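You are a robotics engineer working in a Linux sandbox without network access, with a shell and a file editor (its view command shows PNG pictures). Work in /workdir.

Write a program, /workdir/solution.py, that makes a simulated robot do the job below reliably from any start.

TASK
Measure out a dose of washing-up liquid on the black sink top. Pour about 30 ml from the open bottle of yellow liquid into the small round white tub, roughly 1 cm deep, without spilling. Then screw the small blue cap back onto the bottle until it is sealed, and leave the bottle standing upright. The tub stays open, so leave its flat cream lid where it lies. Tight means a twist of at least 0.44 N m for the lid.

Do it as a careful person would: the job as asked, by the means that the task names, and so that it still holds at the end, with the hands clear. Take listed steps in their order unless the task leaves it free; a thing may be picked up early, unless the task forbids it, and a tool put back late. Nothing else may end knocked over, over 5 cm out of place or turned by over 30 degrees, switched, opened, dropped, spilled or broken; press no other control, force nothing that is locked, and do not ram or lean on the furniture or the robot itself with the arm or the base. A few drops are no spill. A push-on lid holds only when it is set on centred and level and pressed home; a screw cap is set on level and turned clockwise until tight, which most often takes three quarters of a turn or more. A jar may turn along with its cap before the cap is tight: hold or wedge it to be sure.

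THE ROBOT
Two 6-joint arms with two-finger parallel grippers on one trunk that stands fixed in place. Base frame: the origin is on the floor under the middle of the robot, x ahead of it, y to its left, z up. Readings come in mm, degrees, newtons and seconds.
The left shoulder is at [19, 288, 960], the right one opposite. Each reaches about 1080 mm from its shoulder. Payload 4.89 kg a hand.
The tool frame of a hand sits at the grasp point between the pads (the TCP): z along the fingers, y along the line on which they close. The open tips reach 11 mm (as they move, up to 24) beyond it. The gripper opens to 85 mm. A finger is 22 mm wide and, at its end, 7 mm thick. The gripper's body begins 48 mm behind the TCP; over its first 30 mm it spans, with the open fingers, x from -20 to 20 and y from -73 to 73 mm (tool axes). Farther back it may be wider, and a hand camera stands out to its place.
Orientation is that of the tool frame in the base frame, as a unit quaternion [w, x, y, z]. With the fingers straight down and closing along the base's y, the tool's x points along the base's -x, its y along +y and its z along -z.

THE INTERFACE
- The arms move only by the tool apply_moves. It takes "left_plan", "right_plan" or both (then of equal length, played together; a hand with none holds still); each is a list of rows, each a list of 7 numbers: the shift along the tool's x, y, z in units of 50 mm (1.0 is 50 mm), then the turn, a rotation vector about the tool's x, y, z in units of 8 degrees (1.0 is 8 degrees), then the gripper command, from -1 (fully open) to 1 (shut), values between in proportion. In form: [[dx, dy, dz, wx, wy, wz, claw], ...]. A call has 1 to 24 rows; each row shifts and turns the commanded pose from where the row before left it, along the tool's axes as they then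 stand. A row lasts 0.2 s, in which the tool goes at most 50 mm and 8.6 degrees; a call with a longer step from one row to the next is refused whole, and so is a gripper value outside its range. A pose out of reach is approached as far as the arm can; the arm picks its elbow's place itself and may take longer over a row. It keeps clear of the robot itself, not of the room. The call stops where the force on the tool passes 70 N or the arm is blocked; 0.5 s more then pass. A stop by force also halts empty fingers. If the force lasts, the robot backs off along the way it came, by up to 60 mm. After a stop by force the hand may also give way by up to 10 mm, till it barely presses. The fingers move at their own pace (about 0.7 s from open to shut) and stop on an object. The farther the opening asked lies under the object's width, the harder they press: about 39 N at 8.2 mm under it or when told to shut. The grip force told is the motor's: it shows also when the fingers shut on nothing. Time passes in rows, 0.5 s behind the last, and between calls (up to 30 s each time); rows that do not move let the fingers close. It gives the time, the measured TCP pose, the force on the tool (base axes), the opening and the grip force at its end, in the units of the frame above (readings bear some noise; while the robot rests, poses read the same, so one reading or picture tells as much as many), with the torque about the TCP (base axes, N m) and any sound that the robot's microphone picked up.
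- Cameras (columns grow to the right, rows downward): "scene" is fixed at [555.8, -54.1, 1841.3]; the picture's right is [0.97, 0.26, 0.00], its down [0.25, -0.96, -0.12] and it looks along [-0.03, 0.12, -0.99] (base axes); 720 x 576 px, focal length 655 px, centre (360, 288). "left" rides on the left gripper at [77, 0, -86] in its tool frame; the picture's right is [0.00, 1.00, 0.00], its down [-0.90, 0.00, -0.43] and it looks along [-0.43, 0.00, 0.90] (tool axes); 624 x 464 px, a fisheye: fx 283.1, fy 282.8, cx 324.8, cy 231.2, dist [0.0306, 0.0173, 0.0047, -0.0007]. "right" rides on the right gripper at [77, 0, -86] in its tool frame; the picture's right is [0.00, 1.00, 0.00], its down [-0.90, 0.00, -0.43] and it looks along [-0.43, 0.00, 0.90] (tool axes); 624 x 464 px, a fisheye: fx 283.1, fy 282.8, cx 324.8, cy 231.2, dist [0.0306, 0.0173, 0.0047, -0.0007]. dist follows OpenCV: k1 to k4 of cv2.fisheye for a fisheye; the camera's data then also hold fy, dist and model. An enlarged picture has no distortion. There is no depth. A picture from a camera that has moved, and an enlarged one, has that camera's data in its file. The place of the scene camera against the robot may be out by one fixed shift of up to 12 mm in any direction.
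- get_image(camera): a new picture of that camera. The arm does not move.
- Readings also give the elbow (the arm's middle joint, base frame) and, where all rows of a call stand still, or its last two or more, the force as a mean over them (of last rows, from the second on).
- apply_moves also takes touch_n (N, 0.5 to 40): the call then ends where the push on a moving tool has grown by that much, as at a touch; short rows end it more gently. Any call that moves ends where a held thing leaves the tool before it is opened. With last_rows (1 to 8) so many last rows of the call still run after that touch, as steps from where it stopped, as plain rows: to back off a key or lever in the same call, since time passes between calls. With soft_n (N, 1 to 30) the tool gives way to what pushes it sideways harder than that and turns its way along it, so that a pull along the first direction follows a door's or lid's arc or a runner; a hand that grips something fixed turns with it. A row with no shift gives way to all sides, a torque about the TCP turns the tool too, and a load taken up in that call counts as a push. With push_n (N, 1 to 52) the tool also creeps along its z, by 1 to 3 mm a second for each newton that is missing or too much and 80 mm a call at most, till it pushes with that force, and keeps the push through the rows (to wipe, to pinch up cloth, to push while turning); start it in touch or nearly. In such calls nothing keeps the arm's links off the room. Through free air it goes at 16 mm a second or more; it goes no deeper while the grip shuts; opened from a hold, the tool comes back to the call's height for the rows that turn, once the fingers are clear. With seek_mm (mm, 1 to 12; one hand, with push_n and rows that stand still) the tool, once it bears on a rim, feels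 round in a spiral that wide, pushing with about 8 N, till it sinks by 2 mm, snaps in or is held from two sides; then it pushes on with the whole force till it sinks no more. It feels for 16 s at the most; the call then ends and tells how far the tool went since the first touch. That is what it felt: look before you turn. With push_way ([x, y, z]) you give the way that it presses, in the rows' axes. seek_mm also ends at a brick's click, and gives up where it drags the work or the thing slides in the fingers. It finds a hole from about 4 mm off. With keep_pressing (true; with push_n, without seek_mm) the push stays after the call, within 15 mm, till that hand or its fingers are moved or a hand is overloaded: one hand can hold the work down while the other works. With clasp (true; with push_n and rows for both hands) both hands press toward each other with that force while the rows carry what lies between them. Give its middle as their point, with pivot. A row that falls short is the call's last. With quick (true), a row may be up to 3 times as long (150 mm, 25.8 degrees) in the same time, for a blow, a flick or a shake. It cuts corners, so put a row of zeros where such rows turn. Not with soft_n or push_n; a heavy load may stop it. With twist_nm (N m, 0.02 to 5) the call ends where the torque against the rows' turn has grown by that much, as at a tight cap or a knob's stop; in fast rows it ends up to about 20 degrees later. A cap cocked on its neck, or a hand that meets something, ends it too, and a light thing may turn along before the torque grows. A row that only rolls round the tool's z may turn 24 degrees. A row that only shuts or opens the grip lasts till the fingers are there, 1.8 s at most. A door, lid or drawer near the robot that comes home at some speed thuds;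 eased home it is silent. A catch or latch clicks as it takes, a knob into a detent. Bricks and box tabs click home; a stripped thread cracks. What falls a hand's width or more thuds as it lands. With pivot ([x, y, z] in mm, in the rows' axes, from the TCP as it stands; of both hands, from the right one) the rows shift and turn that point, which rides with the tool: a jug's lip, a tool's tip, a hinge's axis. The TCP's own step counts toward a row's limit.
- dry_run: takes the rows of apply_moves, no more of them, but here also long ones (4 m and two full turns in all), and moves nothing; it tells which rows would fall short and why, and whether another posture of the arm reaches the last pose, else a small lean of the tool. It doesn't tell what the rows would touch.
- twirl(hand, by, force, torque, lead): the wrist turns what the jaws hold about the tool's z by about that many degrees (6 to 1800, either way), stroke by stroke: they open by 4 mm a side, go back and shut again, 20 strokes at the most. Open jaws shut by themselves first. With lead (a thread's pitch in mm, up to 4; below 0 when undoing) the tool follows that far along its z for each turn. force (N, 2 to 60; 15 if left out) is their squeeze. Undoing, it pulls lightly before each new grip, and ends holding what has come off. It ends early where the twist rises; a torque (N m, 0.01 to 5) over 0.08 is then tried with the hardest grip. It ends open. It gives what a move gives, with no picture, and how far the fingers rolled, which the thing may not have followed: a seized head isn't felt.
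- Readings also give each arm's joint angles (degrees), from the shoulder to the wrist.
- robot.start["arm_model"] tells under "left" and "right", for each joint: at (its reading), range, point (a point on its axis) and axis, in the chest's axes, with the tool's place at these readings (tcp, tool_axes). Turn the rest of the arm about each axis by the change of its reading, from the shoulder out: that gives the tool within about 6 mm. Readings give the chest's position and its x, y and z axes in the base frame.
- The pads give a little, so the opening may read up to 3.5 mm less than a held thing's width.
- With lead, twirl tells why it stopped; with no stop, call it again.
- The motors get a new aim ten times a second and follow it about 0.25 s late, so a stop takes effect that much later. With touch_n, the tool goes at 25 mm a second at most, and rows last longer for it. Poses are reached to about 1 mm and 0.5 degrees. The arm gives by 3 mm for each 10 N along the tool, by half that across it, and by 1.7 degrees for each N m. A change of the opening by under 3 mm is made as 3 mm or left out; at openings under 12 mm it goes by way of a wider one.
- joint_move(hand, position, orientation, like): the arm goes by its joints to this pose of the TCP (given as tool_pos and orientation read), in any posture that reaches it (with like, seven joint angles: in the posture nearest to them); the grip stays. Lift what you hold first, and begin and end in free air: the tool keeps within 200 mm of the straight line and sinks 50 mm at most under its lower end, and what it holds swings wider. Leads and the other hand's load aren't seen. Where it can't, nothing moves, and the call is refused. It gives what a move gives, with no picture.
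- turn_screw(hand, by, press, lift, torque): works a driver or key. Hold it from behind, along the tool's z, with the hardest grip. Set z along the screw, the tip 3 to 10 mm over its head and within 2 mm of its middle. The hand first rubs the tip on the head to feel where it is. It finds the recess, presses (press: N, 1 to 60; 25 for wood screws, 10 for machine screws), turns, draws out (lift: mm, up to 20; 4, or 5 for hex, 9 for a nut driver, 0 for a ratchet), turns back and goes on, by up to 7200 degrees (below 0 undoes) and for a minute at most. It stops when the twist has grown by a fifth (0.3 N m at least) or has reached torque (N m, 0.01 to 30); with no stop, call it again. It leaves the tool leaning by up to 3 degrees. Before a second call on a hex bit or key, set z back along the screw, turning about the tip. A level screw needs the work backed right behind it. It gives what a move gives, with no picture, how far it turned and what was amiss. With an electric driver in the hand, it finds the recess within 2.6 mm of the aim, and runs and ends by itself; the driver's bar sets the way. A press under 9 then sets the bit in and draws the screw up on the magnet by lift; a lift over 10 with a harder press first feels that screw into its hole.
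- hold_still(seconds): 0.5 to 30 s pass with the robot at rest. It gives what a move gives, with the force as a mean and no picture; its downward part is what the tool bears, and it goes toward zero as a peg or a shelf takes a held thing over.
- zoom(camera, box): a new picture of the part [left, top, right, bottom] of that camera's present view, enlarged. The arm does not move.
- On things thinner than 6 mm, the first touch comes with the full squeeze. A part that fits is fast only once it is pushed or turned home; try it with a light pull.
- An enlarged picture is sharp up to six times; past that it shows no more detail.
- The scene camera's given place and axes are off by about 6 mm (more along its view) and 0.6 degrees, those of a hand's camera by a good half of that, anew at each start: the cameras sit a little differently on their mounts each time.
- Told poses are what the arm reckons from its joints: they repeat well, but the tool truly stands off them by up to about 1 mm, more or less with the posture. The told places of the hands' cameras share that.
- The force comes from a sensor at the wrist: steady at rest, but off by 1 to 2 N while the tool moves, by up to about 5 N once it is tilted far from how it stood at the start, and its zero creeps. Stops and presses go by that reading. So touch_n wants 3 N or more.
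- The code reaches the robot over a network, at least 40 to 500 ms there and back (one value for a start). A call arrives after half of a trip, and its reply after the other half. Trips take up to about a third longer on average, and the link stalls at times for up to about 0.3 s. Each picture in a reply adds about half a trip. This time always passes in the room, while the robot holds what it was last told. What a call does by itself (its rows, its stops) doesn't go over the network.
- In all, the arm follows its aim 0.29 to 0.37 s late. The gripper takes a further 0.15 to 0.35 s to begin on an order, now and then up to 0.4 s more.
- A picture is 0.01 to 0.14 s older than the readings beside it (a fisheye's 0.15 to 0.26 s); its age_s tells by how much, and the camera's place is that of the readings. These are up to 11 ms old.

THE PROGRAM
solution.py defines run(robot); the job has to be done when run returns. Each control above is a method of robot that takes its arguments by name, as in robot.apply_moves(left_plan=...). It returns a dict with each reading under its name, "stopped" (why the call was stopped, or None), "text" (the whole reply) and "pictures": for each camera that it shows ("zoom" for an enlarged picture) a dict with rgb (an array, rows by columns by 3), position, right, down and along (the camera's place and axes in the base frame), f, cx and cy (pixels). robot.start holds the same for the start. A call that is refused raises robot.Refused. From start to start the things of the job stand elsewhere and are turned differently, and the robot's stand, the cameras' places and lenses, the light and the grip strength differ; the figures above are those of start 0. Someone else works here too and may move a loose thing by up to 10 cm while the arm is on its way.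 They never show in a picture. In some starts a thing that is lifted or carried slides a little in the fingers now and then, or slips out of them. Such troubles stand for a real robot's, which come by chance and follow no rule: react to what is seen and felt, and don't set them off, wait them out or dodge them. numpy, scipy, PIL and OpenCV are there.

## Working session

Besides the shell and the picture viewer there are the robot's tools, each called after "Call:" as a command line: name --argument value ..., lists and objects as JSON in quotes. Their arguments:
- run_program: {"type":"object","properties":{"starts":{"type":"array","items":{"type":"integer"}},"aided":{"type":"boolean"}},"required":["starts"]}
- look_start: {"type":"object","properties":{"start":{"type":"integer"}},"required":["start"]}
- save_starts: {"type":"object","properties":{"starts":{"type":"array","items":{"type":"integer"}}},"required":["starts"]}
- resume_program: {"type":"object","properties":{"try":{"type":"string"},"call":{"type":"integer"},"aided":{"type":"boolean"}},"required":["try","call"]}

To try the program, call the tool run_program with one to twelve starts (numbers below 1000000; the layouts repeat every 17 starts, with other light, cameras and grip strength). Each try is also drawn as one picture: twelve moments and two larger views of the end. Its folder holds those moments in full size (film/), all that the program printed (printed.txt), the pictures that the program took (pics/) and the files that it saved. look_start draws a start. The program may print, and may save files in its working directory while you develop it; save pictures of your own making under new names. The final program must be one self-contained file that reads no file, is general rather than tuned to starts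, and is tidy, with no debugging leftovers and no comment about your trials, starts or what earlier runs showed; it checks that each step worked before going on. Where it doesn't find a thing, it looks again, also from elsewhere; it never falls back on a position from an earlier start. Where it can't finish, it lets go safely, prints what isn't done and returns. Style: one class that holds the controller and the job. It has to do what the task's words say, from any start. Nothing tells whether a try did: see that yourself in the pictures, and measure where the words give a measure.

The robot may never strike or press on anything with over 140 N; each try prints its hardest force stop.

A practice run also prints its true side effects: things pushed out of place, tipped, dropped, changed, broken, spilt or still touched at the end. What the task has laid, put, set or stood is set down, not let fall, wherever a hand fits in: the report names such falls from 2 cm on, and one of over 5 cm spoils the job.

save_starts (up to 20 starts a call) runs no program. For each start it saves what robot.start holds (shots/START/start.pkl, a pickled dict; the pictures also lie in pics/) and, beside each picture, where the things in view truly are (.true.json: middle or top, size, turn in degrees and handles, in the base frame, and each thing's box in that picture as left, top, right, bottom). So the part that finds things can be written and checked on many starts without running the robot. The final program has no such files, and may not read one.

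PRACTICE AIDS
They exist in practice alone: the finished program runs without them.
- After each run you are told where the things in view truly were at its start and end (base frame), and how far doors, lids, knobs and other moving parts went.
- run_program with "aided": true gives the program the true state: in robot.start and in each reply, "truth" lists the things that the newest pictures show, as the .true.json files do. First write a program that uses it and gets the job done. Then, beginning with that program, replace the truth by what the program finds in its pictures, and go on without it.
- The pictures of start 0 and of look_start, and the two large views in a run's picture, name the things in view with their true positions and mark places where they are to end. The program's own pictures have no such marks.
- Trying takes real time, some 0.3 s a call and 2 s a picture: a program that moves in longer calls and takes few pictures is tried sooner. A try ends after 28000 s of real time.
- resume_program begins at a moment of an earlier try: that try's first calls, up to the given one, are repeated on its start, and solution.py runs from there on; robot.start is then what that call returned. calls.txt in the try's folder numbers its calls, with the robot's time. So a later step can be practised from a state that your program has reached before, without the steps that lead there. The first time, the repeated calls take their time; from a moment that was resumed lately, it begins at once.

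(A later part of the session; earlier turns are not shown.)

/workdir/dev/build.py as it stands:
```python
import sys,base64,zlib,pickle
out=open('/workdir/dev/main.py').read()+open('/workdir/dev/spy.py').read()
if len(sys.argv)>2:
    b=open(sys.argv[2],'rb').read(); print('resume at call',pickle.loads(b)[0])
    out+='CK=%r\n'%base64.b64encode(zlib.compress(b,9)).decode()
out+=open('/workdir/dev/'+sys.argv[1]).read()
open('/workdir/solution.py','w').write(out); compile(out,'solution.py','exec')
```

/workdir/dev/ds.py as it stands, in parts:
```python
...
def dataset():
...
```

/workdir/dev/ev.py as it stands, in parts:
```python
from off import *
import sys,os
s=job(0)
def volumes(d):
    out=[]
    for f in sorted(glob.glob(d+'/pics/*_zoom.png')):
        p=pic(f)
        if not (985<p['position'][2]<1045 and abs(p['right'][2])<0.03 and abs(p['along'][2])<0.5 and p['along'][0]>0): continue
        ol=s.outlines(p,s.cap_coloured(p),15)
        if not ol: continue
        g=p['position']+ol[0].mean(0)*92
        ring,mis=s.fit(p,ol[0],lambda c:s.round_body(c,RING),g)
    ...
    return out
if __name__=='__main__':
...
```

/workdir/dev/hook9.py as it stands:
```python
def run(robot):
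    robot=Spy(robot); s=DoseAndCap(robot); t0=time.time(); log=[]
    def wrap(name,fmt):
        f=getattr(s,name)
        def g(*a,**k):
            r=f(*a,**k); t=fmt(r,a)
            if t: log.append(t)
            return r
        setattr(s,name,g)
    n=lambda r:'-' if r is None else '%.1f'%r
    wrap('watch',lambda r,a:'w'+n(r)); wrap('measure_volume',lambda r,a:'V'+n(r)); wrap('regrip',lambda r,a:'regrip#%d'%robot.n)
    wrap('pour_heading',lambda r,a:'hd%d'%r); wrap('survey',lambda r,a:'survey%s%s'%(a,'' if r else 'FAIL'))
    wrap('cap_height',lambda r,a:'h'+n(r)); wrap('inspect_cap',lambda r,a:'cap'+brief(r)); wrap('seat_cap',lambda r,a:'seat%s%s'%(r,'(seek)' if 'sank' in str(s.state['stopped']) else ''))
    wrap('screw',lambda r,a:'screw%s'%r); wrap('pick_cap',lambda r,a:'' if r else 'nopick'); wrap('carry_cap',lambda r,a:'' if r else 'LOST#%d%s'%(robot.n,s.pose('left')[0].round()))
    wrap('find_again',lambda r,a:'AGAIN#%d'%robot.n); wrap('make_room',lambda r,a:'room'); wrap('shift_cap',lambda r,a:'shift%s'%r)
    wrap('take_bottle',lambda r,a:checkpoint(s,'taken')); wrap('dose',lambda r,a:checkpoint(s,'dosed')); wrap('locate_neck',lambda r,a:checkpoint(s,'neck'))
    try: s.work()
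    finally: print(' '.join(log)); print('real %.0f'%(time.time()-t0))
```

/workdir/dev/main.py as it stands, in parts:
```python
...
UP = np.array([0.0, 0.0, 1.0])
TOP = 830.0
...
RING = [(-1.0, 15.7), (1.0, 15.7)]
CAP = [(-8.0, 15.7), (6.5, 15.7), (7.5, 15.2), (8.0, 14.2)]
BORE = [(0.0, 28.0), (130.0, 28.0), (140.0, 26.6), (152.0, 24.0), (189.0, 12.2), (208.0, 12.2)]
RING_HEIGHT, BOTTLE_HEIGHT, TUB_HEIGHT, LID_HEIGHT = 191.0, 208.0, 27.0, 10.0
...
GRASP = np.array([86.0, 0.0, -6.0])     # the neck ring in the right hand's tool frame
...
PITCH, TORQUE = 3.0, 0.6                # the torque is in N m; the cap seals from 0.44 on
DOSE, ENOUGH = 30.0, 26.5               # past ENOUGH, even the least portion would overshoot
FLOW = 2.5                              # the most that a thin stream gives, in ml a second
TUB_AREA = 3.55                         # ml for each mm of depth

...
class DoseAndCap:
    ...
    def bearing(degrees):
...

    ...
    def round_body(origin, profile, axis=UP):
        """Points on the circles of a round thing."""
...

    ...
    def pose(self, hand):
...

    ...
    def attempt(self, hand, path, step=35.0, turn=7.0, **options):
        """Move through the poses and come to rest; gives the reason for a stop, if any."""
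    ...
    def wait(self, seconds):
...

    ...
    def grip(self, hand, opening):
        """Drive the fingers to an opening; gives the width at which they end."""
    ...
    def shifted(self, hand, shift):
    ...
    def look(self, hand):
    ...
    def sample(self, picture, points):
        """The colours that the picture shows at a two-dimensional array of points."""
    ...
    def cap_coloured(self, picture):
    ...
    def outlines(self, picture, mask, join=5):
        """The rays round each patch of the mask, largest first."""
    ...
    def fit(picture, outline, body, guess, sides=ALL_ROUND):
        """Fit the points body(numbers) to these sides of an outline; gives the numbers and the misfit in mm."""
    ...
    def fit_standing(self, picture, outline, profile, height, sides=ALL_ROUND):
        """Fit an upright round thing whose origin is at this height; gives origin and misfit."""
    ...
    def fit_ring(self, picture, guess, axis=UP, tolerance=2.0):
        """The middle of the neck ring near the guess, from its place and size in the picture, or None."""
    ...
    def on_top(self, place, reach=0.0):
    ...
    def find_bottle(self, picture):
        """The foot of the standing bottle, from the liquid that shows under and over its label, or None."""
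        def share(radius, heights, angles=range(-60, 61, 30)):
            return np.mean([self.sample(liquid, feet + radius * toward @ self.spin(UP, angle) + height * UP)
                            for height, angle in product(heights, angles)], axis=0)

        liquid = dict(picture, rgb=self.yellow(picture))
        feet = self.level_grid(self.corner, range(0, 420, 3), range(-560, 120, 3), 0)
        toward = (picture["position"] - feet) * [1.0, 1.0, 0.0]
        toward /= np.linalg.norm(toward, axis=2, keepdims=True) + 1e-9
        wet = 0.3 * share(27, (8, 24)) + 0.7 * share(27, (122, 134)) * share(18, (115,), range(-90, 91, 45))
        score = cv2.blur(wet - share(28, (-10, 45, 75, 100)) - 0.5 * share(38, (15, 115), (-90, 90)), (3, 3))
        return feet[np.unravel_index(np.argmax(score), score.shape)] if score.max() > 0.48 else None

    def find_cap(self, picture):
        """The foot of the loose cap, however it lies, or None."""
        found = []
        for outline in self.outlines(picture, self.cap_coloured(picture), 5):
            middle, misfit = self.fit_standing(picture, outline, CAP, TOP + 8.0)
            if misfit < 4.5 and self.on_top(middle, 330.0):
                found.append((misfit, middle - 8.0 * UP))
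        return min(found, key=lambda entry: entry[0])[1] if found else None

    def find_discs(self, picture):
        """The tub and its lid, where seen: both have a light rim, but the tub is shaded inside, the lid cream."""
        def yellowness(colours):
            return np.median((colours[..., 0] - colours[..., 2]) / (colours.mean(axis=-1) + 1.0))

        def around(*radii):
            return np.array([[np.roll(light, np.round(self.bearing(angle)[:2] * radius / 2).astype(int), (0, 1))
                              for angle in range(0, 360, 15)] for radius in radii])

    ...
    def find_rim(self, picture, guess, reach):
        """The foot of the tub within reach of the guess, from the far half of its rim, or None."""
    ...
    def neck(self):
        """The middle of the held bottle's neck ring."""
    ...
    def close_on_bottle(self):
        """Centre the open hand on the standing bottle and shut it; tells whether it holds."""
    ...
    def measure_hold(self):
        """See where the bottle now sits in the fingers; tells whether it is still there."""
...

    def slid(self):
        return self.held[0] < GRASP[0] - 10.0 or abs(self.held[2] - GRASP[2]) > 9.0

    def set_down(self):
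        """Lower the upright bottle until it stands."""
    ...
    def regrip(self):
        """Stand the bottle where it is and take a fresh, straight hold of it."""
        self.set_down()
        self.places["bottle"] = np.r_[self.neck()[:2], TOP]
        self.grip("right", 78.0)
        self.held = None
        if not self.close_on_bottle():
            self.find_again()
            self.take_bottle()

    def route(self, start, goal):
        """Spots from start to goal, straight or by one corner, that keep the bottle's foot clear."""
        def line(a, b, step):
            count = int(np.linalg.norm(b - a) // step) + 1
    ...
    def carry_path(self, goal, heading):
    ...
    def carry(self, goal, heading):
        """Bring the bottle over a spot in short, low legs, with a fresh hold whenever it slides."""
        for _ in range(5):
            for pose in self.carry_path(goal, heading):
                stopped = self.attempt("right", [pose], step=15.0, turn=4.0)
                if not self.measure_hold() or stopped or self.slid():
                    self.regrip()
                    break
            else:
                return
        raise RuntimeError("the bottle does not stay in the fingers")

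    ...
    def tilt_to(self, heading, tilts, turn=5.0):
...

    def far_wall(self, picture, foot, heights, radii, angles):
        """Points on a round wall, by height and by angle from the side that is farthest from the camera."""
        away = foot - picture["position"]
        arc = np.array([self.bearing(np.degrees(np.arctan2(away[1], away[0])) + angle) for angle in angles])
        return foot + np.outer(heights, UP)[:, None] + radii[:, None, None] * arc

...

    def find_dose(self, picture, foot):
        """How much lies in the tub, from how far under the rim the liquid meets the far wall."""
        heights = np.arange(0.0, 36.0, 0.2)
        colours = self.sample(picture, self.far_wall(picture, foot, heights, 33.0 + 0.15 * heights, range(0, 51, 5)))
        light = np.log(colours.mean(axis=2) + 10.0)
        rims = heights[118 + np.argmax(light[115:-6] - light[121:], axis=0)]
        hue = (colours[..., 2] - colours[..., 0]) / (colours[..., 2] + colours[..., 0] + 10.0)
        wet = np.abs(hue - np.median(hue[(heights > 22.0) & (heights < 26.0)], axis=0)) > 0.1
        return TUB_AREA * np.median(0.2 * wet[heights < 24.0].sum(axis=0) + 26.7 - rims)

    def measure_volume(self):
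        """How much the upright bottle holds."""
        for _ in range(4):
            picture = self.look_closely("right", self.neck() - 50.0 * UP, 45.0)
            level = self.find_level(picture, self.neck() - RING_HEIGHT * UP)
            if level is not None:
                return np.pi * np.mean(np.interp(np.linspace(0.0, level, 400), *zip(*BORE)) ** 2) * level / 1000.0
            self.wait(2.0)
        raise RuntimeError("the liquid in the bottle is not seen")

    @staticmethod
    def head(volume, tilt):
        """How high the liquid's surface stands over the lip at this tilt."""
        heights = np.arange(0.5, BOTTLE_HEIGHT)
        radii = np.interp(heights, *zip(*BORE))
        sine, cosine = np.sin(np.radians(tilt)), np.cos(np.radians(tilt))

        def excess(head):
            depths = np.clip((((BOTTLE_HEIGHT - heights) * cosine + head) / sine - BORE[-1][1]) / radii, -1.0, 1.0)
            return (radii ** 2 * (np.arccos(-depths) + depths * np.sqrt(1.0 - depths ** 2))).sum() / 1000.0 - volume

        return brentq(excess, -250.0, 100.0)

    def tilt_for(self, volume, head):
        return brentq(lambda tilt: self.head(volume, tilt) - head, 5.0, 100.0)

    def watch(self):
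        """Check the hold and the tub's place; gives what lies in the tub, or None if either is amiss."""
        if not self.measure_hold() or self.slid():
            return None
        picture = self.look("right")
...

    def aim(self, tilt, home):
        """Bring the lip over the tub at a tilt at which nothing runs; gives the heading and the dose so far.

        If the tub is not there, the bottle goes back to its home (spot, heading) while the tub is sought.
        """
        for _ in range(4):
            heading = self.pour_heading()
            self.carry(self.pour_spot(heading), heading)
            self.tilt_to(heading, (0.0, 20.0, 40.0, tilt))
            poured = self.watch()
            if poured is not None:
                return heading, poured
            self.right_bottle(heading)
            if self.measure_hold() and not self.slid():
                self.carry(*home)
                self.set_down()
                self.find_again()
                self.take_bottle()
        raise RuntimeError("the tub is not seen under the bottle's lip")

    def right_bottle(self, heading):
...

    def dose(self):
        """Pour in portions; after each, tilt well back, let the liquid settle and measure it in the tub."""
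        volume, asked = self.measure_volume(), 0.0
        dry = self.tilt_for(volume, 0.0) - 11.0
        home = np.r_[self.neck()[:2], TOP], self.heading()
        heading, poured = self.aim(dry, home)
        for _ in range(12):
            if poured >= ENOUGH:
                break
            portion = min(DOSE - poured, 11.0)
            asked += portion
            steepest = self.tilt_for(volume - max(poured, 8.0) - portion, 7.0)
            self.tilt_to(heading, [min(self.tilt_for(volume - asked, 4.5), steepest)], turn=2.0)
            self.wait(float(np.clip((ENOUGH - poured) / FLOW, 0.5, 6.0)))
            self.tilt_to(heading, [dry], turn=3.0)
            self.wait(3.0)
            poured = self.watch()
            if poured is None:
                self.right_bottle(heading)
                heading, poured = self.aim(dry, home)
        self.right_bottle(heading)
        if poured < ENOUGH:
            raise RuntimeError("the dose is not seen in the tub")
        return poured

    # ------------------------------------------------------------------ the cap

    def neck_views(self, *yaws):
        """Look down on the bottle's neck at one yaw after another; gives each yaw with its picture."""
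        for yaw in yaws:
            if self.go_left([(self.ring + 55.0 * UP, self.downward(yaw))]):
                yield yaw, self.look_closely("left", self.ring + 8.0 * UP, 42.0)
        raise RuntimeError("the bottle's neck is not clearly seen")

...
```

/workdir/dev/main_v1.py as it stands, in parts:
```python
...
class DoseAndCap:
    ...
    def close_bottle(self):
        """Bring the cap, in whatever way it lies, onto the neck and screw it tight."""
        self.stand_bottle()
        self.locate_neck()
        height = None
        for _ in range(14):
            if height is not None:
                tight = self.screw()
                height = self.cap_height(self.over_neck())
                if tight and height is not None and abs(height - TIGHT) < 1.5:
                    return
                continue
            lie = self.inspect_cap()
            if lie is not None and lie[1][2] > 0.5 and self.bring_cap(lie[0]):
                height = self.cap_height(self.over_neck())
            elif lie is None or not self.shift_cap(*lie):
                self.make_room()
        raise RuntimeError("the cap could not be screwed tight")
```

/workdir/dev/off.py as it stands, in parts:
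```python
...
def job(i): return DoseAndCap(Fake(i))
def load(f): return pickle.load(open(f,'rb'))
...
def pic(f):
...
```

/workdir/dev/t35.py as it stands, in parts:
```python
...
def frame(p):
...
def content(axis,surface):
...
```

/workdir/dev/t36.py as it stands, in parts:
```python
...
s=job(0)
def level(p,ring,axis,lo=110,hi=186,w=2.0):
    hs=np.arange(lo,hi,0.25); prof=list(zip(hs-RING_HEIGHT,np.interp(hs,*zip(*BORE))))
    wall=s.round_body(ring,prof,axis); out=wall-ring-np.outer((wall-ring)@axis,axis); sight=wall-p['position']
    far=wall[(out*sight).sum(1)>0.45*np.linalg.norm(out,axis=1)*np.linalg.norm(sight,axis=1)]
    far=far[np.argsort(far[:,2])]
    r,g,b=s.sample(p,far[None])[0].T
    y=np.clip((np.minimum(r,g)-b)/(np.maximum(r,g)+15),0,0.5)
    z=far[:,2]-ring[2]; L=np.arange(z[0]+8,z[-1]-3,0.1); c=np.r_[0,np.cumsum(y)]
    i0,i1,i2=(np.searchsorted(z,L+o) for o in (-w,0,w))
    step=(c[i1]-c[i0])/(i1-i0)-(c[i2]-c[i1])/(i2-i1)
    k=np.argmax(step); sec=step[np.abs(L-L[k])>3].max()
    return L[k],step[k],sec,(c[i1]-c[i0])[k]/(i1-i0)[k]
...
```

View /tmp/a.png

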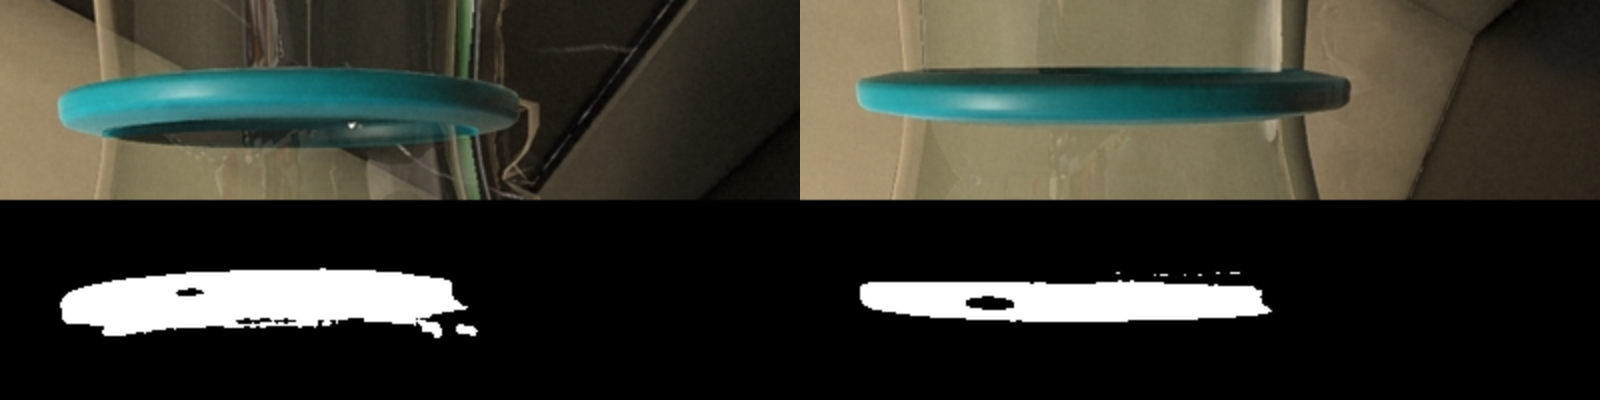

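```bash
cd /workdir/dev; cat > t38.py <<'E'
from t36 import *
def half(z,R,y,guess):
    tilt=np.degrees(np.arccos(min(R[2,0],1)))
    sides=np.arange(-180,1,10)+tilt
    fits=[s.fit(z,o,lambda xz:s.round_body(z['position']+R@[xz[0],y,xz[1]],RING,R[:,0]),guess,sides) for j in (3,15) for o in s.outlines(z,s.cap_coloured(z),j)]
    xz,m=min(fits,key=lambda e:e[1]); return np.array([xz[0],y,xz[1]]),m
for a in sys.argv[1:]:
 for d in sorted(glob.glob(f'/workdir/runs/{a}*')):
  y=None; row=[]; last=None
  for f in sorted(glob.glob(d+'/pics/*_zoom.png'))[2:]:
    z=pic(f); R=frame(z)
    if abs(z['along'][2])>0.6: continue
    ring=s.fit_ring(z,z['position']+R@np.array([5,0,82.]),R[:,0]) 
    if ring is None: continue
    loc=R.T@(ring-z['position'])
    if R[2,0]>0.99:
        if abs(loc[0]-7)<6 and (y is None or last is None or True) and not row: y=loc[1]
        zz,st,*_=level(z,ring,R[:,0],lo=90); last=(loc,content(R[:,0],zz) if st>.11 else np.nan); 
        if row and row[-1][0]!='U': row.append('U%.0f,%.0f|%.0f'%(loc[0],loc[2],last[1]))
        continue
    if not row: row.append('U%.0f,%.0f|%.0f '%(last[0][0],last[0][2],last[1]))
    h,m=half(z,R,y,[5,82.]); zz,st,*_=level(z,z['position']+R@h,R[:,0]); z2,*_=level(z,ring,R[:,0])
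    row.append('%.0f,%.0f/%.0f|%s'%(h[0],h[2],loc[2],'%.0f/%.0f'%(content(R[:,0],zz),content(R[:,0],z2)) if st>.11 else '-'))
  if row: print(d[-3:],' '.join(row))
E
python t38.py 028 030 031 034
```

```text
101 U10,81|318  10,77/83|325/315 10,77/82|319/310 10,78/82|312/304 U10,81|305 10,77/82|313/304 U10,81|304
102 U10,79|387  2,-0/78|- 1,66/76|382/373 1,66/76|378/367 1,66/76|370/358 U2,76|358
103 U9,80|397  9,77/79|398/398 9,77/80|- 9,77/80|- 9,77/80|369/365 U9,80|364
104 U12,82|286  12,81/82|287/284 4,-0/82|- 4,-0/82|- 3,-0/82|- 5,-1/83|- 4,-0/82|- U12,82|nan
105 U5,81|392  5,81/82|393/392 5,81/82|- 5,81/82|- 5,81/82|363/362 5,81/81|359/358 U5,80|360
106 U8,79|333  -2,1/77|- 7,75/77|330/326 7,75/77|324/320 7,74/77|319/314 7,74/77|310/303 U8,77|304
107 U7,79|360  7,78/80|364/361 -2,0/80|- 7,78/80|347/343 7,78/80|338/335 7,78/81|332/328 U7,79|331
108 U10,80|390  10,77/80|393/391 10,76/80|382/379 9,76/81|371/366 9,75/80|364/358 U10,80|358
109 U4,80|397  4,77/79|399/398 1,71/77|388/383 1,71/77|379/374 1,71/77|366/359 U1,77|360Traceback (most recent call last):
  File "/workdir/dev/t38.py", line 22, in <module>
    h,m=half(z,R,y,[5,82.]); zz,st,*_=level(z,z['position']+R@h,R[:,0]); z2,*_=level(z,ring,R[:,0])
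        ~~~~^^^^^^^^^^^^^^^
  File "/workdir/dev/t38.py", line 5, in half
    fits=[s.fit(z,o,lambda xz:s.round_body(z['position']+R@[xz[0],y,xz[1]],RING,R[:,0]),guess,sides) for j in (3,15) for o in s.outlines(z,s.cap_coloured(z),j)]
          ~~~~~^^^^^^^^^^^^^^^^^^^^^^^^^^^^^^^^^^^^^^^^^^^^^^^^^^^^^^^^^^^^^^^^^^^^^^^^^^^^^^^^^^^^^
  File "/workdir/dev/main.py", line 380, in fit
    result = least_squares(gaps, guess, loss="soft_l1", f_scale=0.4, max_nfev=40)
    return func(*args, **kwargs)
    vector_fun = VectorFunction(
        fun_wrapped,
    ...<6 lines>...
        workers=workers
    )
    self._update_fun()
    ~~~~~~~~~~~~~~~~^^
    self.f = self.fun_wrapped(xp_copy(self.x))
             ~~~~~~~~~~~~~~~~^^^^^^^^^^^^^^^^^
    return np.atleast_1d(self.fun(x))
                         ~~~~~~~~^^^
    return self.f(x, *self.args, **self.kwargs)
           ~~~~~~^^^^^^^^^^^^^^^^^^^^^^^^^^^^^^
  File "/workdir/dev/main.py", line 376, in gaps
    points = body(numbers) - picture["position"]
             ~~~~^^^^^^^^^
  File "/workdir/dev/t38.py", line 5, in <lambda>
    fits=[s.fit(z,o,lambda xz:s.round_body(z['position']+R@[xz[0],y,xz[1]],RING,R[:,0]),guess,sides) for j in (3,15) for o in s.outlines(z,s.cap_coloured(z),j)]
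                                                         ~^~~~~~~~~~~~~~~~
TypeError: unsupported operand type(s) for *: 'float' and 'NoneType'
```

```bash
cd /workdir/dev; sed -i 's/lo=110,hi=186/lo=int(os.environ.get("LO",110)),hi=186/' t36.py; LO=70 python t36.py 028 030 031 034 | cut -c1-190 | awk 'NR%2==0'; python - <<'E'
from off import *
s=job(0)
for v in (250,286,320,360,400,410): print(v,round(s.tilt_for(v,0),1),round(s.tilt_for(v-30,0),1),round(s.head(v,s.tilt_for(v,0)-11),1),round(s.head(v,s.tilt_for(v,0)-14),1))
E
```

```text
028_start103 V0=398 0.0(36 0 47) 269.9(4 2 8) 268.0(3 3 7) 31.8(34 0 43)
030_start105 V0=393 0.0(30 2 42) 18.5(3 2 6) 28.1(6 2 8) 30.0(29 2 42) 34.6(29 1 42)
030_start107 V0=363 0.0(31 1 42) 9.1(28 2 39) 18.4(27 1 38) 26.8(25 2 36) 33.6(24 3 36)
031_start109 V0=398 0.0(35 1 46) 14.0(30 1 43) 24.1(31 1 43) 38.2(29 1 42)
031_start111 V0=294 0.0(21 2 34) 6.5(21 2 33) 13.4(21 2 34) 20.9(21 2 33) 29.3(21 2 33) 38.5(20 2 33)
031_start113 V0=356 0.0(24 2 37) 6.9(24 2 39) 14.2(24 2 38) 20.5(21 2 36) 26.4(21 2 35) 35.1(19 2 33)
031_start115 V0=377 0.0(31 2 45) 12.5(28 1 42) 19.3(26 2 40) 25.6(24 2 39) 30.6(23 1 38)
034_start114 V0=296 0.0(18 1 35) 4.3(18 1 35) 10.1(17 1 35) 16.1(17 1 34) 22.7(17 2 35) 30.1(17 2 34)
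034_start117 V0=317 0.0(14 2 35) 10.5(13 2 34) 19.8(12 2 32) 30.0(11 2 31) 38.8(12 2 33) 47.8(13 2 34)
034_start120 V0=392 0.0(34 0 46) 11.9(32 1 46) 21.6(33 1 45) 27.7(33 1 42)
034_start123 V0=378 0.0(31 2 44) 13.8(29 2 41) 19.2(28 1 40) 29.3(24 2 38)
034_start125 V0=346 0.0(29 2 38) 9.5(28 3 37) 18.8(26 2 36) 24.3(25 2 35) 30.7(25 1 36)
250 81.9 83.4 -22.5 -28.3
286 79.9 81.6 -20.2 -25.3
320 77.6 79.7 -17.3 -21.7
360 73.1 76.8 -13.5 -17.0
400 61.3 71.3 -7.8 -9.7
410 46.2 69.0 -3.6 -4.5
```

```bash
cd /workdir/dev; python - <<'E'
s=open('main.py').read()
a=s.index('    def far_wall('); b=s.index('    def aim(')
new='''    def find_dose(self, picture, foot):
        """How much lies in the tub, from how far under the rim the liquid meets the far wall."""
        heights, away = np.arange(0.0, 36.0, 0.2), foot - picture["position"]
        arc = np.array([self.bearing(np.degrees(np.arctan2(away[1], away[0])) + angle) for angle in range(0, 51, 5)])
        colours = self.sample(picture, np.array([foot + z * UP + (33.0 + 0.15 * z) * arc for z in heights]))
        light = np.log(colours.mean(axis=2) + 10.0)
        rims = heights[118 + np.argmax(light[115:-6] - light[121:], axis=0)]
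        hue = (colours[..., 2] - colours[..., 0]) / (colours[..., 2] + colours[..., 0] + 10.0)
        wet = np.abs(hue - np.median(hue[(heights > 22.0) & (heights < 26.0)], axis=0)) > 0.1
        return TUB_AREA * np.median(0.2 * wet[heights < 24.0].sum(axis=0) + 26.7 - rims)

    @staticmethod
    def content(head, tilt):
        """How much the bottle holds at a tilt, if the liquid's surface stands so high over the lip."""
        heights = np.arange(0.1, BOTTLE_HEIGHT, 0.2)
        radii = np.interp(heights, *zip(*BORE))
        sine, cosine = np.sin(np.radians(tilt)) + 1e-6, np.cos(np.radians(tilt))
        depths = np.clip((((BOTTLE_HEIGHT - heights) * cosine + head) / sine - BORE[-1][1]) / radii, -1.0, 1.0)
        return (radii ** 2 * (np.arccos(-depths) + depths * np.sqrt(1.0 - depths ** 2))).sum() * 0.2 / 1000.0

    def tilt_for(self, volume, head):
        return brentq(lambda tilt: self.content(head, tilt) - min(volume, FULL), 5.0, 100.0)

    def find_volume(self, picture, lowest):
        """How much is in the held bottle, from where the yellow ends on its far wall above lowest, or None."""
        ring, axis, heights = self.neck(), self.pose("right")[1][:, 0], np.arange(lowest, 186.0, 0.25)
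        wall = self.round_body(ring, zip(heights - RING_HEIGHT, np.interp(heights, *zip(*BORE))), axis)
        outward, sight = wall - ring - np.outer((wall - ring) @ axis, axis), wall - picture["position"]
        wall = wall[(outward * sight).sum(axis=1) > 0.45 * np.prod(np.linalg.norm([outward, sight], axis=2), axis=0)]
        red, green, blue = self.sample(picture, wall[None])[0].T
        yellowness = np.clip((np.minimum(red, green) - blue) / (np.maximum(red, green) + 15.0), 0.0, 0.5)
        tilt = np.arccos(min(axis[2], 1.0))
        heads = wall[:, 2] - ring[2] - (BOTTLE_HEIGHT - RING_HEIGHT) * np.cos(tilt) + BORE[-1][1] * np.sin(tilt)
        levels = np.arange(heads.min() + 8.0, heads.max() - 3.0, 0.1)
        falls = [yellowness[np.abs(heads - level + 1.0) < 1.0].mean() -
                 yellowness[np.abs(heads - level - 1.0) < 1.0].mean() for level in levels]
        return self.content(levels[np.argmax(falls)], np.degrees(tilt)) if max(falls) > 0.11 else None

    def measure_volume(self):
        """How much the upright bottle holds."""
        for _ in range(10):
            volume = self.find_volume(self.look("right"), 70.0)
            if volume is not None:
                return volume
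            self.wait(3.0)
        raise RuntimeError("the liquid in the bottle is not seen")

    def watch(self):
        """Check the hold and the tub's place; gives what tub and bottle hold, or None if either is amiss."""
        if not self.measure_hold() or self.slid(15.0):
            return None
        picture = self.look("right")
        tub = self.find_rim(picture, self.places["tub"], 32)
        if tub is None:
            return None
        self.places["tub"] = tub
        return self.find_dose(picture, tub), self.find_volume(picture, 110.0)

'''
s=s[:a]+new+s[b:]
s=s.replace('''        """Bring the lip over the tub at a tilt at which nothing runs; gives the heading and the dose so far.
''','''        """Bring the lip over the tub at a tilt at which nothing runs; gives the heading and what both hold.
''')
s=s.replace('''            poured = self.watch()
            if poured is not None:
                return heading, poured
''','''            sight = self.watch()
            if sight is not None:
                return heading, sight
''')
a=s.index('    def dose('); b=s.index('    # ------------------------------------------------------------------ the cap')
s=s[:a]+'''    def dose(self):
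        """Pour in portions; after each, tilt well back and measure the liquid in the bottle and in the tub.

        The tub's level lags while the thick liquid spreads, and the bottle's is unclear while it is stirred up.
        """
        volume, asked, poured = self.measure_volume(), 0.0, 0.0
        dry = self.tilt_for(volume, 0.0) - 11.0
        home = np.r_[self.neck()[:2], TOP], self.heading()
        heading, (in_tub, at_first) = self.aim(dry, home)
        for _ in range(12):
            portion = min(DOSE - poured, 11.0)
            asked += portion
            steepest = self.tilt_for(volume - poured - portion, 7.0)
            self.tilt_to(heading, [min(self.tilt_for(volume - asked, 4.5), steepest)], turn=2.0)
            self.wait(float(np.clip((ENOUGH - poured) / FLOW, 0.5, 6.0)))
            self.tilt_to(heading, [dry], turn=3.0)
            self.wait(3.0)
            sight = self.watch()
            if sight is None:
                self.right_bottle(heading)
                heading, sight = self.aim(dry, home)
            in_tub, in_bottle = sight
            poured = max(in_tub, poured + LEAST if in_bottle is None else (at_first or volume) - in_bottle)
            if poured >= ENOUGH:
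                break
        self.right_bottle(heading)
        if poured < ENOUGH or in_tub < DOSE / 3.0:
            raise RuntimeError("the dose is not seen in the tub")
        return poured

'''+s[b:]
s=s.replace('''    def slid(self):
        return self.held[0] < GRASP[0] - 10.0 or abs(self.held[2] - GRASP[2]) > 9.0''','''    def slid(self, lean=9.0):
        return self.held[0] < GRASP[0] - 10.0 or abs(self.held[2] - GRASP[2]) > lean''')
s=s.replace('''DOSE, ENOUGH = 30.0, 26.5               # past ENOUGH, even the least portion would overshoot
FLOW = 2.5                              # the most that a thin stream gives, in ml a second
''','''DOSE, ENOUGH, LEAST = 30.0, 27.5, 3.5   # past ENOUGH, even the LEAST portion would overshoot
FLOW = 2.5                              # the most that a thin stream gives, in ml a second
FULL = 405.0                            # the bottle's content up to its neck
''')
open('main.py','w').write(s)
E
grep -n "far_wall\|find_level\|\.head(" *.py | cut -c1-100
cat > t39.py <<'E'
from t36 import *
from scipy.spatial.transform import Rotation as Ro
def setpose(R,pos):
    x,y,z,w=Ro.from_matrix(R).as_quat(); s.state=dict(s.state,right_orientation=[w,x,y,z],right_tool_pos=pos)
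for d in sorted(glob.glob('/workdir/runs/034_start11*')):
    row=[]
    for f in sorted(glob.glob(d+'/pics/*_right.png'))[1:]:
        p=pic(f); R=frame(p); z=pic(sorted(g for g in glob.glob(d+'/pics/*_zoom.png') if g<f)[-1])
        ring=s.fit_ring(z,p['position']+R@np.array([5,0,82.]),R[:,0]); setpose(R,ring); s.held=np.zeros(3)
        t=time.time(); row.append(s.find_volume(p,110.)); dt=time.time()-t
    print(np.array(row,float),dt)
for v in (250,286,400,405,420): print(s.tilt_for(v,0),s.content(0,5),s.content(-17,0))
E
python t39.py
```

```text
ev.py:14:        lv=s.find_level(p,ring-RING_HEIGHT*UP)
hook4.py:13:        print('P V %.1f tilt %.2f sec %d H0 %.2f H1 %.2f out %.1f'%(V,tilt,sec,H,s.head(
main_v1.py:711:    def far_wall(self, picture, foot, heights, radii, angles):
main_v1.py:717:    def find_level(self, picture, foot):
main_v1.py:720:        wall = self.far_wall(picture, foot, heights, np.interp(heights, *zip(*BORE)),
main_v1.py:728:        colours = self.sample(picture, self.far_wall(picture, foot, heights, 33.0 + 0
main_v1.py:739:            level = self.find_level(picture, self.neck() - RING_HEIGHT * UP)
main_v1.py:759:        return brentq(lambda tilt: self.head(volume, tilt) - head, 5.0, 100.0)
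main_v2.py:734:    def far_wall(self, picture, foot, heights, radii, angles):
main_v2.py:740:    def find_level(self, picture, foot):
main_v2.py:743:        wall = self.far_wall(picture, foot, heights, np.interp(heights, *zip(*BORE)),
main_v2.py:751:        colours = self.sample(picture, self.far_wall(picture, foot, heights, 33.0 + 0
main_v2.py:762:            level = self.find_level(picture, self.neck() - RING_HEIGHT * UP)
main_v2.py:782:        return brentq(lambda tilt: self.head(volume, tilt) - head, 5.0, 100.0)
main_v3.py:744:    def far_wall(self, picture, foot, heights, radii, angles):
main_v3.py:750:    def find_level(self, picture, foot):
main_v3.py:753:        wall = self.far_wall(picture, foot, heights, np.interp(heights, *zip(*BORE)),
main_v3.py:761:        colours = self.sample(picture, self.far_wall(picture, foot, heights, 33.0 + 0
main_v3.py:772:            level = self.find_level(picture, self.neck() - RING_HEIGHT * UP)
main_v3.py:792:        return brentq(lambda tilt: self.head(volume, tilt) - head, 5.0, 100.0)
t32.py:14:    print(d[-3:],'V%.0f dry%.1f w0 %.1f'%(V,dry,W[0]),' | '.join('%.1f h%.1f>%.1f %.1fs +%
t34.py:10:        H=np.arange(36,-4,-.2); im=s.sample(p,s.far_wall(p,foot,H,33+.15*H,np.arange(70,-5
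t8.py:8:    print(d,b,ring,None if ring is None else s.find_level(B,ring))
[296.7 292.2 285.8 279.7 273.6 266.6] 0.024092435836791992
[320.  312.6 307.1 301.6 290.  285.2 280.9 276.3 273.2] 0.02341151237487793
[317.6 307.1 297.8 287.4 278.9 269.2] 0.02261495590209961
[382.2 371.7 362.7 354.5 348.  341.8] 0.028654813766479492
81.88136748812164 415.5774264227086 408.12722830858417
79.9300596407908 415.5774264227086 408.12722830858417
61.265136116891355 415.5774264227086 408.12722830858417
56.994362396036564 415.5774264227086 408.12722830858417
56.994362396036564 415.5774264227086 408.12722830858417
```

```bash
cd /workdir/dev; sed -i 's/^s=job(0)$/import main_v3; s=main_v3.DoseAndCap(Fake(0))/' ev.py; cat hook13.py; cat ../runs/035_start121/printed.txt; cat ../runs/034_start121/printed.txt; cat ../runs/034_start121/calls.txt | sed -n 14,62p | tr '\n' ';'
```

```text
def run(robot):
    s,extra=restore(robot)
    mh=s.measure_hold
    def m():
        r=mh(); print('#%d %.0fs z%.0f'%(s.robot.n,s.state['t'],s.pose('right')[0][2]),s.held,'Fz',s.state['right_force'][2],'g',s.state['right_grip_force'],s.state['right_grip_width']); return r
    s.measure_hold=m
    m(); h=s.pour_heading()
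    for k in range(3):
        try: s.carry(s.pour_spot(h),h); print('there'); break
        except RuntimeError as e: print(e)
    s.tilt_to(h,(0.,20.,40.,60.)); m(); s.wait(10.); m()
#17 25s z935 [85.9  0.1 -5.2] Fz 1.4 g 39.7 57.1
#20 28s z956 [64.4  0.7 -5.4] Fz 1.1 g 39.6 56.9
#25 34s z935 [85.3  0.8 -6.2] Fz 1.9 g 39.6 56.9
#27 36s z956 [64.3  0.1 -5.4] Fz 3.8 g 32.8 56.9
#32 43s z935 [86.2 -0.1 -4.6] Fz 1.8 g 39.9 56.4
#34 45s z954 [86.5  0.1 -4.4] Fz -3.2 g 39.0 56.4
#36 47s z955 [86.5  0.5 -4.8] Fz -2.6 g 39.5 56.4
#38 50s z957 [64.6  8.1 -8.9] Fz 7.5 g 39.8 58.0
the standing bottle and the tub are not both seen
Traceback (most recent call last):
  File "solution.py", line 1237, in run
    try: s.carry(s.pour_spot(h),h); print('there'); break
         ~~~~~~~^^^^^^^^^^^^^^^^^^
  File "solution.py", line 680, in carry
    for pose in self.carry_path(goal, heading):
                ~~~~~~~~~~~~~~~^^^^^^^^^^^^^^^
  File "solution.py", line 671, in carry_path
    start = np.r_[self.neck()[:2], TOP]
                  ~~~~~~~~~^^
  File "solution.py", line 545, in neck
    return place + axes @ self.held
                   ~~~~~^~~~~~~~~~~
ValueError: matmul: Input operand 1 does not have enough dimensions (has 0, gufunc core with signature (n?,k),(k,m?)->(n?,m?) requires 1)
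Not done: pour the dose; screw the cap on; leave the bottle standing, because the bottle does not stay in the fingers.
survey('bottle', 'tub') V306.6 hd-10 regrip#25 regrip#32 regrip#41 regrip#48 regrip#55
real 156
14 22.2 s apply_moves;15 24.7 s apply_moves;16 24.9 s zoom;17 25.2 s zoom;18 25.6 s dry_run;19 27.8 s apply_moves;20 28.0 s zoom;21 29.8 s apply_moves;22 29.9 s zoom;23 31.7 s apply_moves;24 34.2 s apply_moves;25 34.4 s zoom;26 36.0 s apply_moves;27 36.2 s zoom;28 38.6 s apply_moves;29 38.8 s zoom;30 40.5 s apply_moves;31 43.0 s apply_moves;32 43.2 s zoom;33 44.8 s apply_moves;34 45.0 s zoom;35 48.0 s apply_moves;36 48.2 s zoom;37 50.0 s apply_moves;38 50.1 s zoom;39 51.9 s apply_moves;40 54.4 s apply_moves;41 54.6 s zoom;42 56.3 s apply_moves;43 56.5 s zoom;44 58.2 s apply_moves;45 58.4 s zoom;46 60.2 s apply_moves;47 62.7 s apply_moves;48 62.9 s zoom;49 66.1 s apply_moves;50 66.3 s zoom;51 69.1 s apply_moves;52 69.3 s zoom;53 71.1 s apply_moves;54 73.4 s apply_moves;55 73.6 s zoom;56 75.4 s apply_moves;57 77.3 s apply_moves;58 79.1 s apply_moves;59 80.8 s apply_moves;60 82.2 s apply_moves;
```

```bash
cd /workdir/runs; for d in 02[6-9]* 03[0-4]*; do echo -n "$d: "; grep -o "regrip#[0-9]*\|LOST#[0-9]*\|AGAIN#[0-9]*\| w-[ ]\|hd-\?[0-9]*\|nopick" $d/printed.txt | tr '\n' ' '; echo; done | grep -v ": $"
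```

```text
028_start101: hd30  w-  hd30  w-  
028_start102: hd20 regrip#57 
028_start103: hd0 regrip#68 
030_start104: hd-10 regrip#71 
030_start105: hd10 regrip#73 
030_start106: hd10 regrip#67 
030_start107: hd10 regrip#63 
030_start108: hd20 regrip#57 
031_start109: hd0 regrip#55 
031_start110: hd0 regrip#27 regrip#80 
031_start111: hd20 regrip#71 
031_start112: hd10 regrip#59 
031_start113: hd0 regrip#71 
031_start114: hd20 regrip#69 regrip#76 regrip#86 nopick nopick nopick nopick nopick nopick 
031_start115: hd20 regrip#73 
031_start118: hd0 regrip#71 
034_start114: hd20 regrip#69 
034_start116: hd0 regrip#27 regrip#96 
034_start117: hd60  w-  hd70 regrip#83 
034_start119: hd20 regrip#27 regrip#78 LOST#104 
034_start120: hd0 regrip#55 regrip#62 regrip#74 
034_start121: hd-10 regrip#25 regrip#32 regrip#41 regrip#48 regrip#55 
034_start122: hd10 regrip#67 
034_start123: hd10 regrip#61 
034_start124: hd10 regrip#25 regrip#70 
034_start125: hd20 regrip#63 
```

```bash
cd /workdir/dev; python - <<'E'
s=open('main.py').read()
s=s.replace('''        self.set_down()
        self.places["bottle"] = np.r_[self.neck()[:2], TOP]
        self.grip("right", 78.0)
        self.held = None
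        if not self.close_on_bottle():
''','''        self.set_down()
        lag = self.held[1] * (RING_HEIGHT / self.held[0] - 1.0)
        if abs(lag) > 3.0:
            # A foot that dragged on the top has left the bottle leaning.
            self.attempt("right", [self.shifted("right", -lag * self.pose("right")[1][:, 1])], step=4.0)
        self.held = GRASP
        self.places["bottle"] = np.r_[self.neck()[:2], TOP]
        self.grip("right", 78.0)
        self.held = None
        if not self.close_on_bottle():
''')
s=s.replace('''        for _ in range(5):
            for pose in self.carry_path(goal, heading):''','''        for _ in range(14):
            for pose in self.carry_path(goal, heading):''')
s=s.replace('''        return feet[np.unravel_index(np.argmax(score), score.shape)] if score.max() > 0.48 else None
''','''        if score.max() > 0.48:
            return feet[np.unravel_index(np.argmax(score), score.shape)]
        return self.find_cap_coloured(picture, RING, RING_HEIGHT, 2.0, 120.0)
''')
a=s.index('    def find_cap(self'); b=s.index('    def find_discs(')
s=s[:a]+'''    def find_cap(self, picture):
        """The foot of the loose cap, however it lies, or None."""
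        return self.find_cap_coloured(picture, CAP, 8.0, 4.5, 330.0)

    def find_cap_coloured(self, picture, profile, height, tolerance, reach):
        """The point of the top that lies under a blue round thing at this height, or None."""
        fits = [self.fit_standing(picture, outline, profile, TOP + height)
                for outline in self.outlines(picture, self.cap_coloured(picture))]
        fits = [(misfit, middle) for middle, misfit in fits if misfit < tolerance and self.on_top(middle, reach)]
        return min(fits, key=lambda entry: entry[0])[1] - height * UP if fits else None

'''+s[b:]
s=s.replace('''"""The foot of the standing bottle, from the liquid that shows under and over its label, or None."""''','''"""The foot of the standing bottle, from the liquid under and over its label or else its ring, or None."""''')
open('main.py','w').write(s)
E
cat t29.py; cat > t40.py <<'E'
from ds import *
s=job(0); R=[]
for name,p,P in dataset():
    if 'detergent bottle' not in P: continue
    s.corner=np.r_[(P['cap']-[94,-9,0])[:2],TOP]
    fits=[s.fit_standing(p,o,RING,TOP+191) for o in s.outlines(p,s.cap_coloured(p))]
    fits=[(m,np.linalg.norm((c-P['detergent bottle'])[:2])) for c,m in fits if c is not None and s.on_top(c,120)]
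    R.append((name,fits))
good=[min([m for m,e in f if e<20],default=99) for n,f in R if n[0]=='r']; bad=[min([m for m,e in f if e>=20],default=99) for n,f in R]
print(np.sort(good)); print(np.sort(bad)[:20]); print([R[i] for i in np.argsort(bad)[:4]])
import glob
for f in sorted(glob.glob('/workdir/runs/035_start121/pics/*_left.png'))[1:]:
    p=pic(f); s.corner=load('/workdir/runs/034_start121/ck_taken.pkl')[1]['corner']; print(f[-12:],s.find_bottle(p),[(round(s.fit_standing(p,o,RING,TOP+191)[1],1)) for o in s.outlines(p,s.cap_coloured(p))])
E
python t40.py
```

```text
from ds import *
import inspect,textwrap
src=textwrap.dedent(inspect.getsource(DoseAndCap.find_bottle)).replace(" if score.max() > 0.48 else None",", score.max()")
exec(src,main.__dict__); s=job(0); R=[]; t=time.time()
for name,p,P in dataset():
    s.corner=np.r_[(P['cap']-[94,-9,0])[:2],TOP]
    b=P['detergent bottle']*[1,1,0]+[0,0,830]; f,sc=main.find_bottle(s,p)
    R.append((name,sc,np.linalg.norm(f-b),np.linalg.norm((p['position']-b)[:2])))
print((time.time()-t)/len(R))
for lo,hi in ((0,.2),(.2,.3),(.3,.4),(.4,.5),(.5,.6),(.6,.7),(.7,.8),(.8,1.1)):
    L=[r for r in R if lo<=r[1]<hi]; print(lo,len(L),'err',np.percentile([r[2] for r in L],[50,100]) if L else '',[(r[0],round(r[2]),round(r[3])) for r in L if r[0][0]=='r' and hi<=.7 or r[2]>17 and lo>=.3])
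[ 0.7  0.8  0.8  0.8  0.9  1.   1.   1.   1.   1.   1.1  1.2  1.3  1.3  1.4  1.4  1.4  1.4  1.4  1.4  1.5  1.5  1.6  1.6  1.6  1.7  1.7  1.7  2.1  2.1  2.4  2.4  2.5  3.6  4.4  5.3  6.   6.6 99.
 99.  99.  99.  99.  99.  99.  99.  99.  99.  99.  99. ]
[2.5 2.5 2.6 2.6 2.6 2.7 2.7 2.7 2.8 2.8 2.8 2.8 2.8 2.9 3.  3.  3.  3.1 3.1 3.1]
[('s44r', [(np.float64(2.4779038727255873), np.float64(185.7280107226332))]), ('s1r', [(np.float64(2.524306939693629), np.float64(168.4078815640953))]), ('s11l', [(np.float64(2.6001234746973014), np.float64(192.26127849282213))]), ('s39r', [(np.float64(2.634007413857663), np.float64(149.89061920724848))])]
060_left.png [545.9 -34.4 830. ] [np.float64(3.7), np.float64(1.7)]
064_left.png None [np.float64(2.2), np.float64(3.2)]
067_left.png None [np.float64(2.0), np.float64(2.7)]
071_left.png [545.3 -34.8 830. ] [np.float64(2.4), np.float64(1.3)]
```

```bash
cd /workdir/dev; sed -i 's/RING, RING_HEIGHT, 2.0, 120.0/RING, RING_HEIGHT, 2.3, 120.0/' main.py; sed -i "s/wrap('watch',lambda r,a:'w'+n(r))/wrap('watch',lambda r,a:'w-' if r is None else 'w%.0f\/%s'%(r[0],n(r[1])))/" hook9.py hook10.py; cat hook10.py | head -30; python build.py hook9.py
```

```text
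def run(robot):
    robot=Spy(robot); s=DoseAndCap(robot); t0=time.time(); log=[]
    def wrap(name,fmt):
        f=getattr(s,name)
        def g(*a,**k):
            r=f(*a,**k); t=fmt(r,a)
            if t: log.append(t)
            return r
        setattr(s,name,g)
    n=lambda r:'-' if r is None else '%.1f'%r
    wrap('watch',lambda r,a:'w-' if r is None else 'w%.0f/%s'%(r[0],n(r[1]))); wrap('measure_volume',lambda r,a:'V'+n(r)); wrap('regrip',lambda r,a:'regrip#%d'%robot.n)
    wrap('pour_heading',lambda r,a:'hd%d'%r); wrap('survey',lambda r,a:'survey%s%s'%(a,'' if r else 'FAIL'))
    wrap('cap_height',lambda r,a:'h'+n(r)); wrap('inspect_cap',lambda r,a:'cap'+brief(r)); wrap('seat_cap',lambda r,a:'seat%s%s'%(r,'(seek)' if 'sank' in str(s.state['stopped']) else ''))
    wrap('screw',lambda r,a:'screw%s'%r); wrap('pick_cap',lambda r,a:'' if r else 'nopick'); wrap('carry_cap',lambda r,a:'' if r else 'LOST#%d%s'%(robot.n,s.pose('left')[0].round()))
    wrap('find_again',lambda r,a:'AGAIN#%d'%robot.n); wrap('make_room',lambda r,a:'room'); wrap('shift_cap',lambda r,a:'shift%s'%r)
    wrap('take_bottle',lambda r,a:checkpoint(s,'taken')); wrap('dose',lambda r,a:checkpoint(s,'dosed')); wrap('locate_neck',lambda r,a:checkpoint(s,'neck'))
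    rr=s.ready_right; k=int(abs(robot.start['left_tool_pos'][0]*10))%360
    def ready():
        rr(); s.places['bottle']=s.places['bottle']+90*s.bearing(k); log.append('fake%d'%k)
    s.ready_right=ready; mv=s.measure_volume
    def vol():
        s.places['tub']=s.places['tub']+80*s.bearing(60+k%90); s.places['cap']=s.places['cap']+[-40,-80,0]; return mv()
    s.measure_volume=vol
    try: s.work()
    finally: print(' '.join(log)); print('real %.0f'%(time.time()-t0))
```

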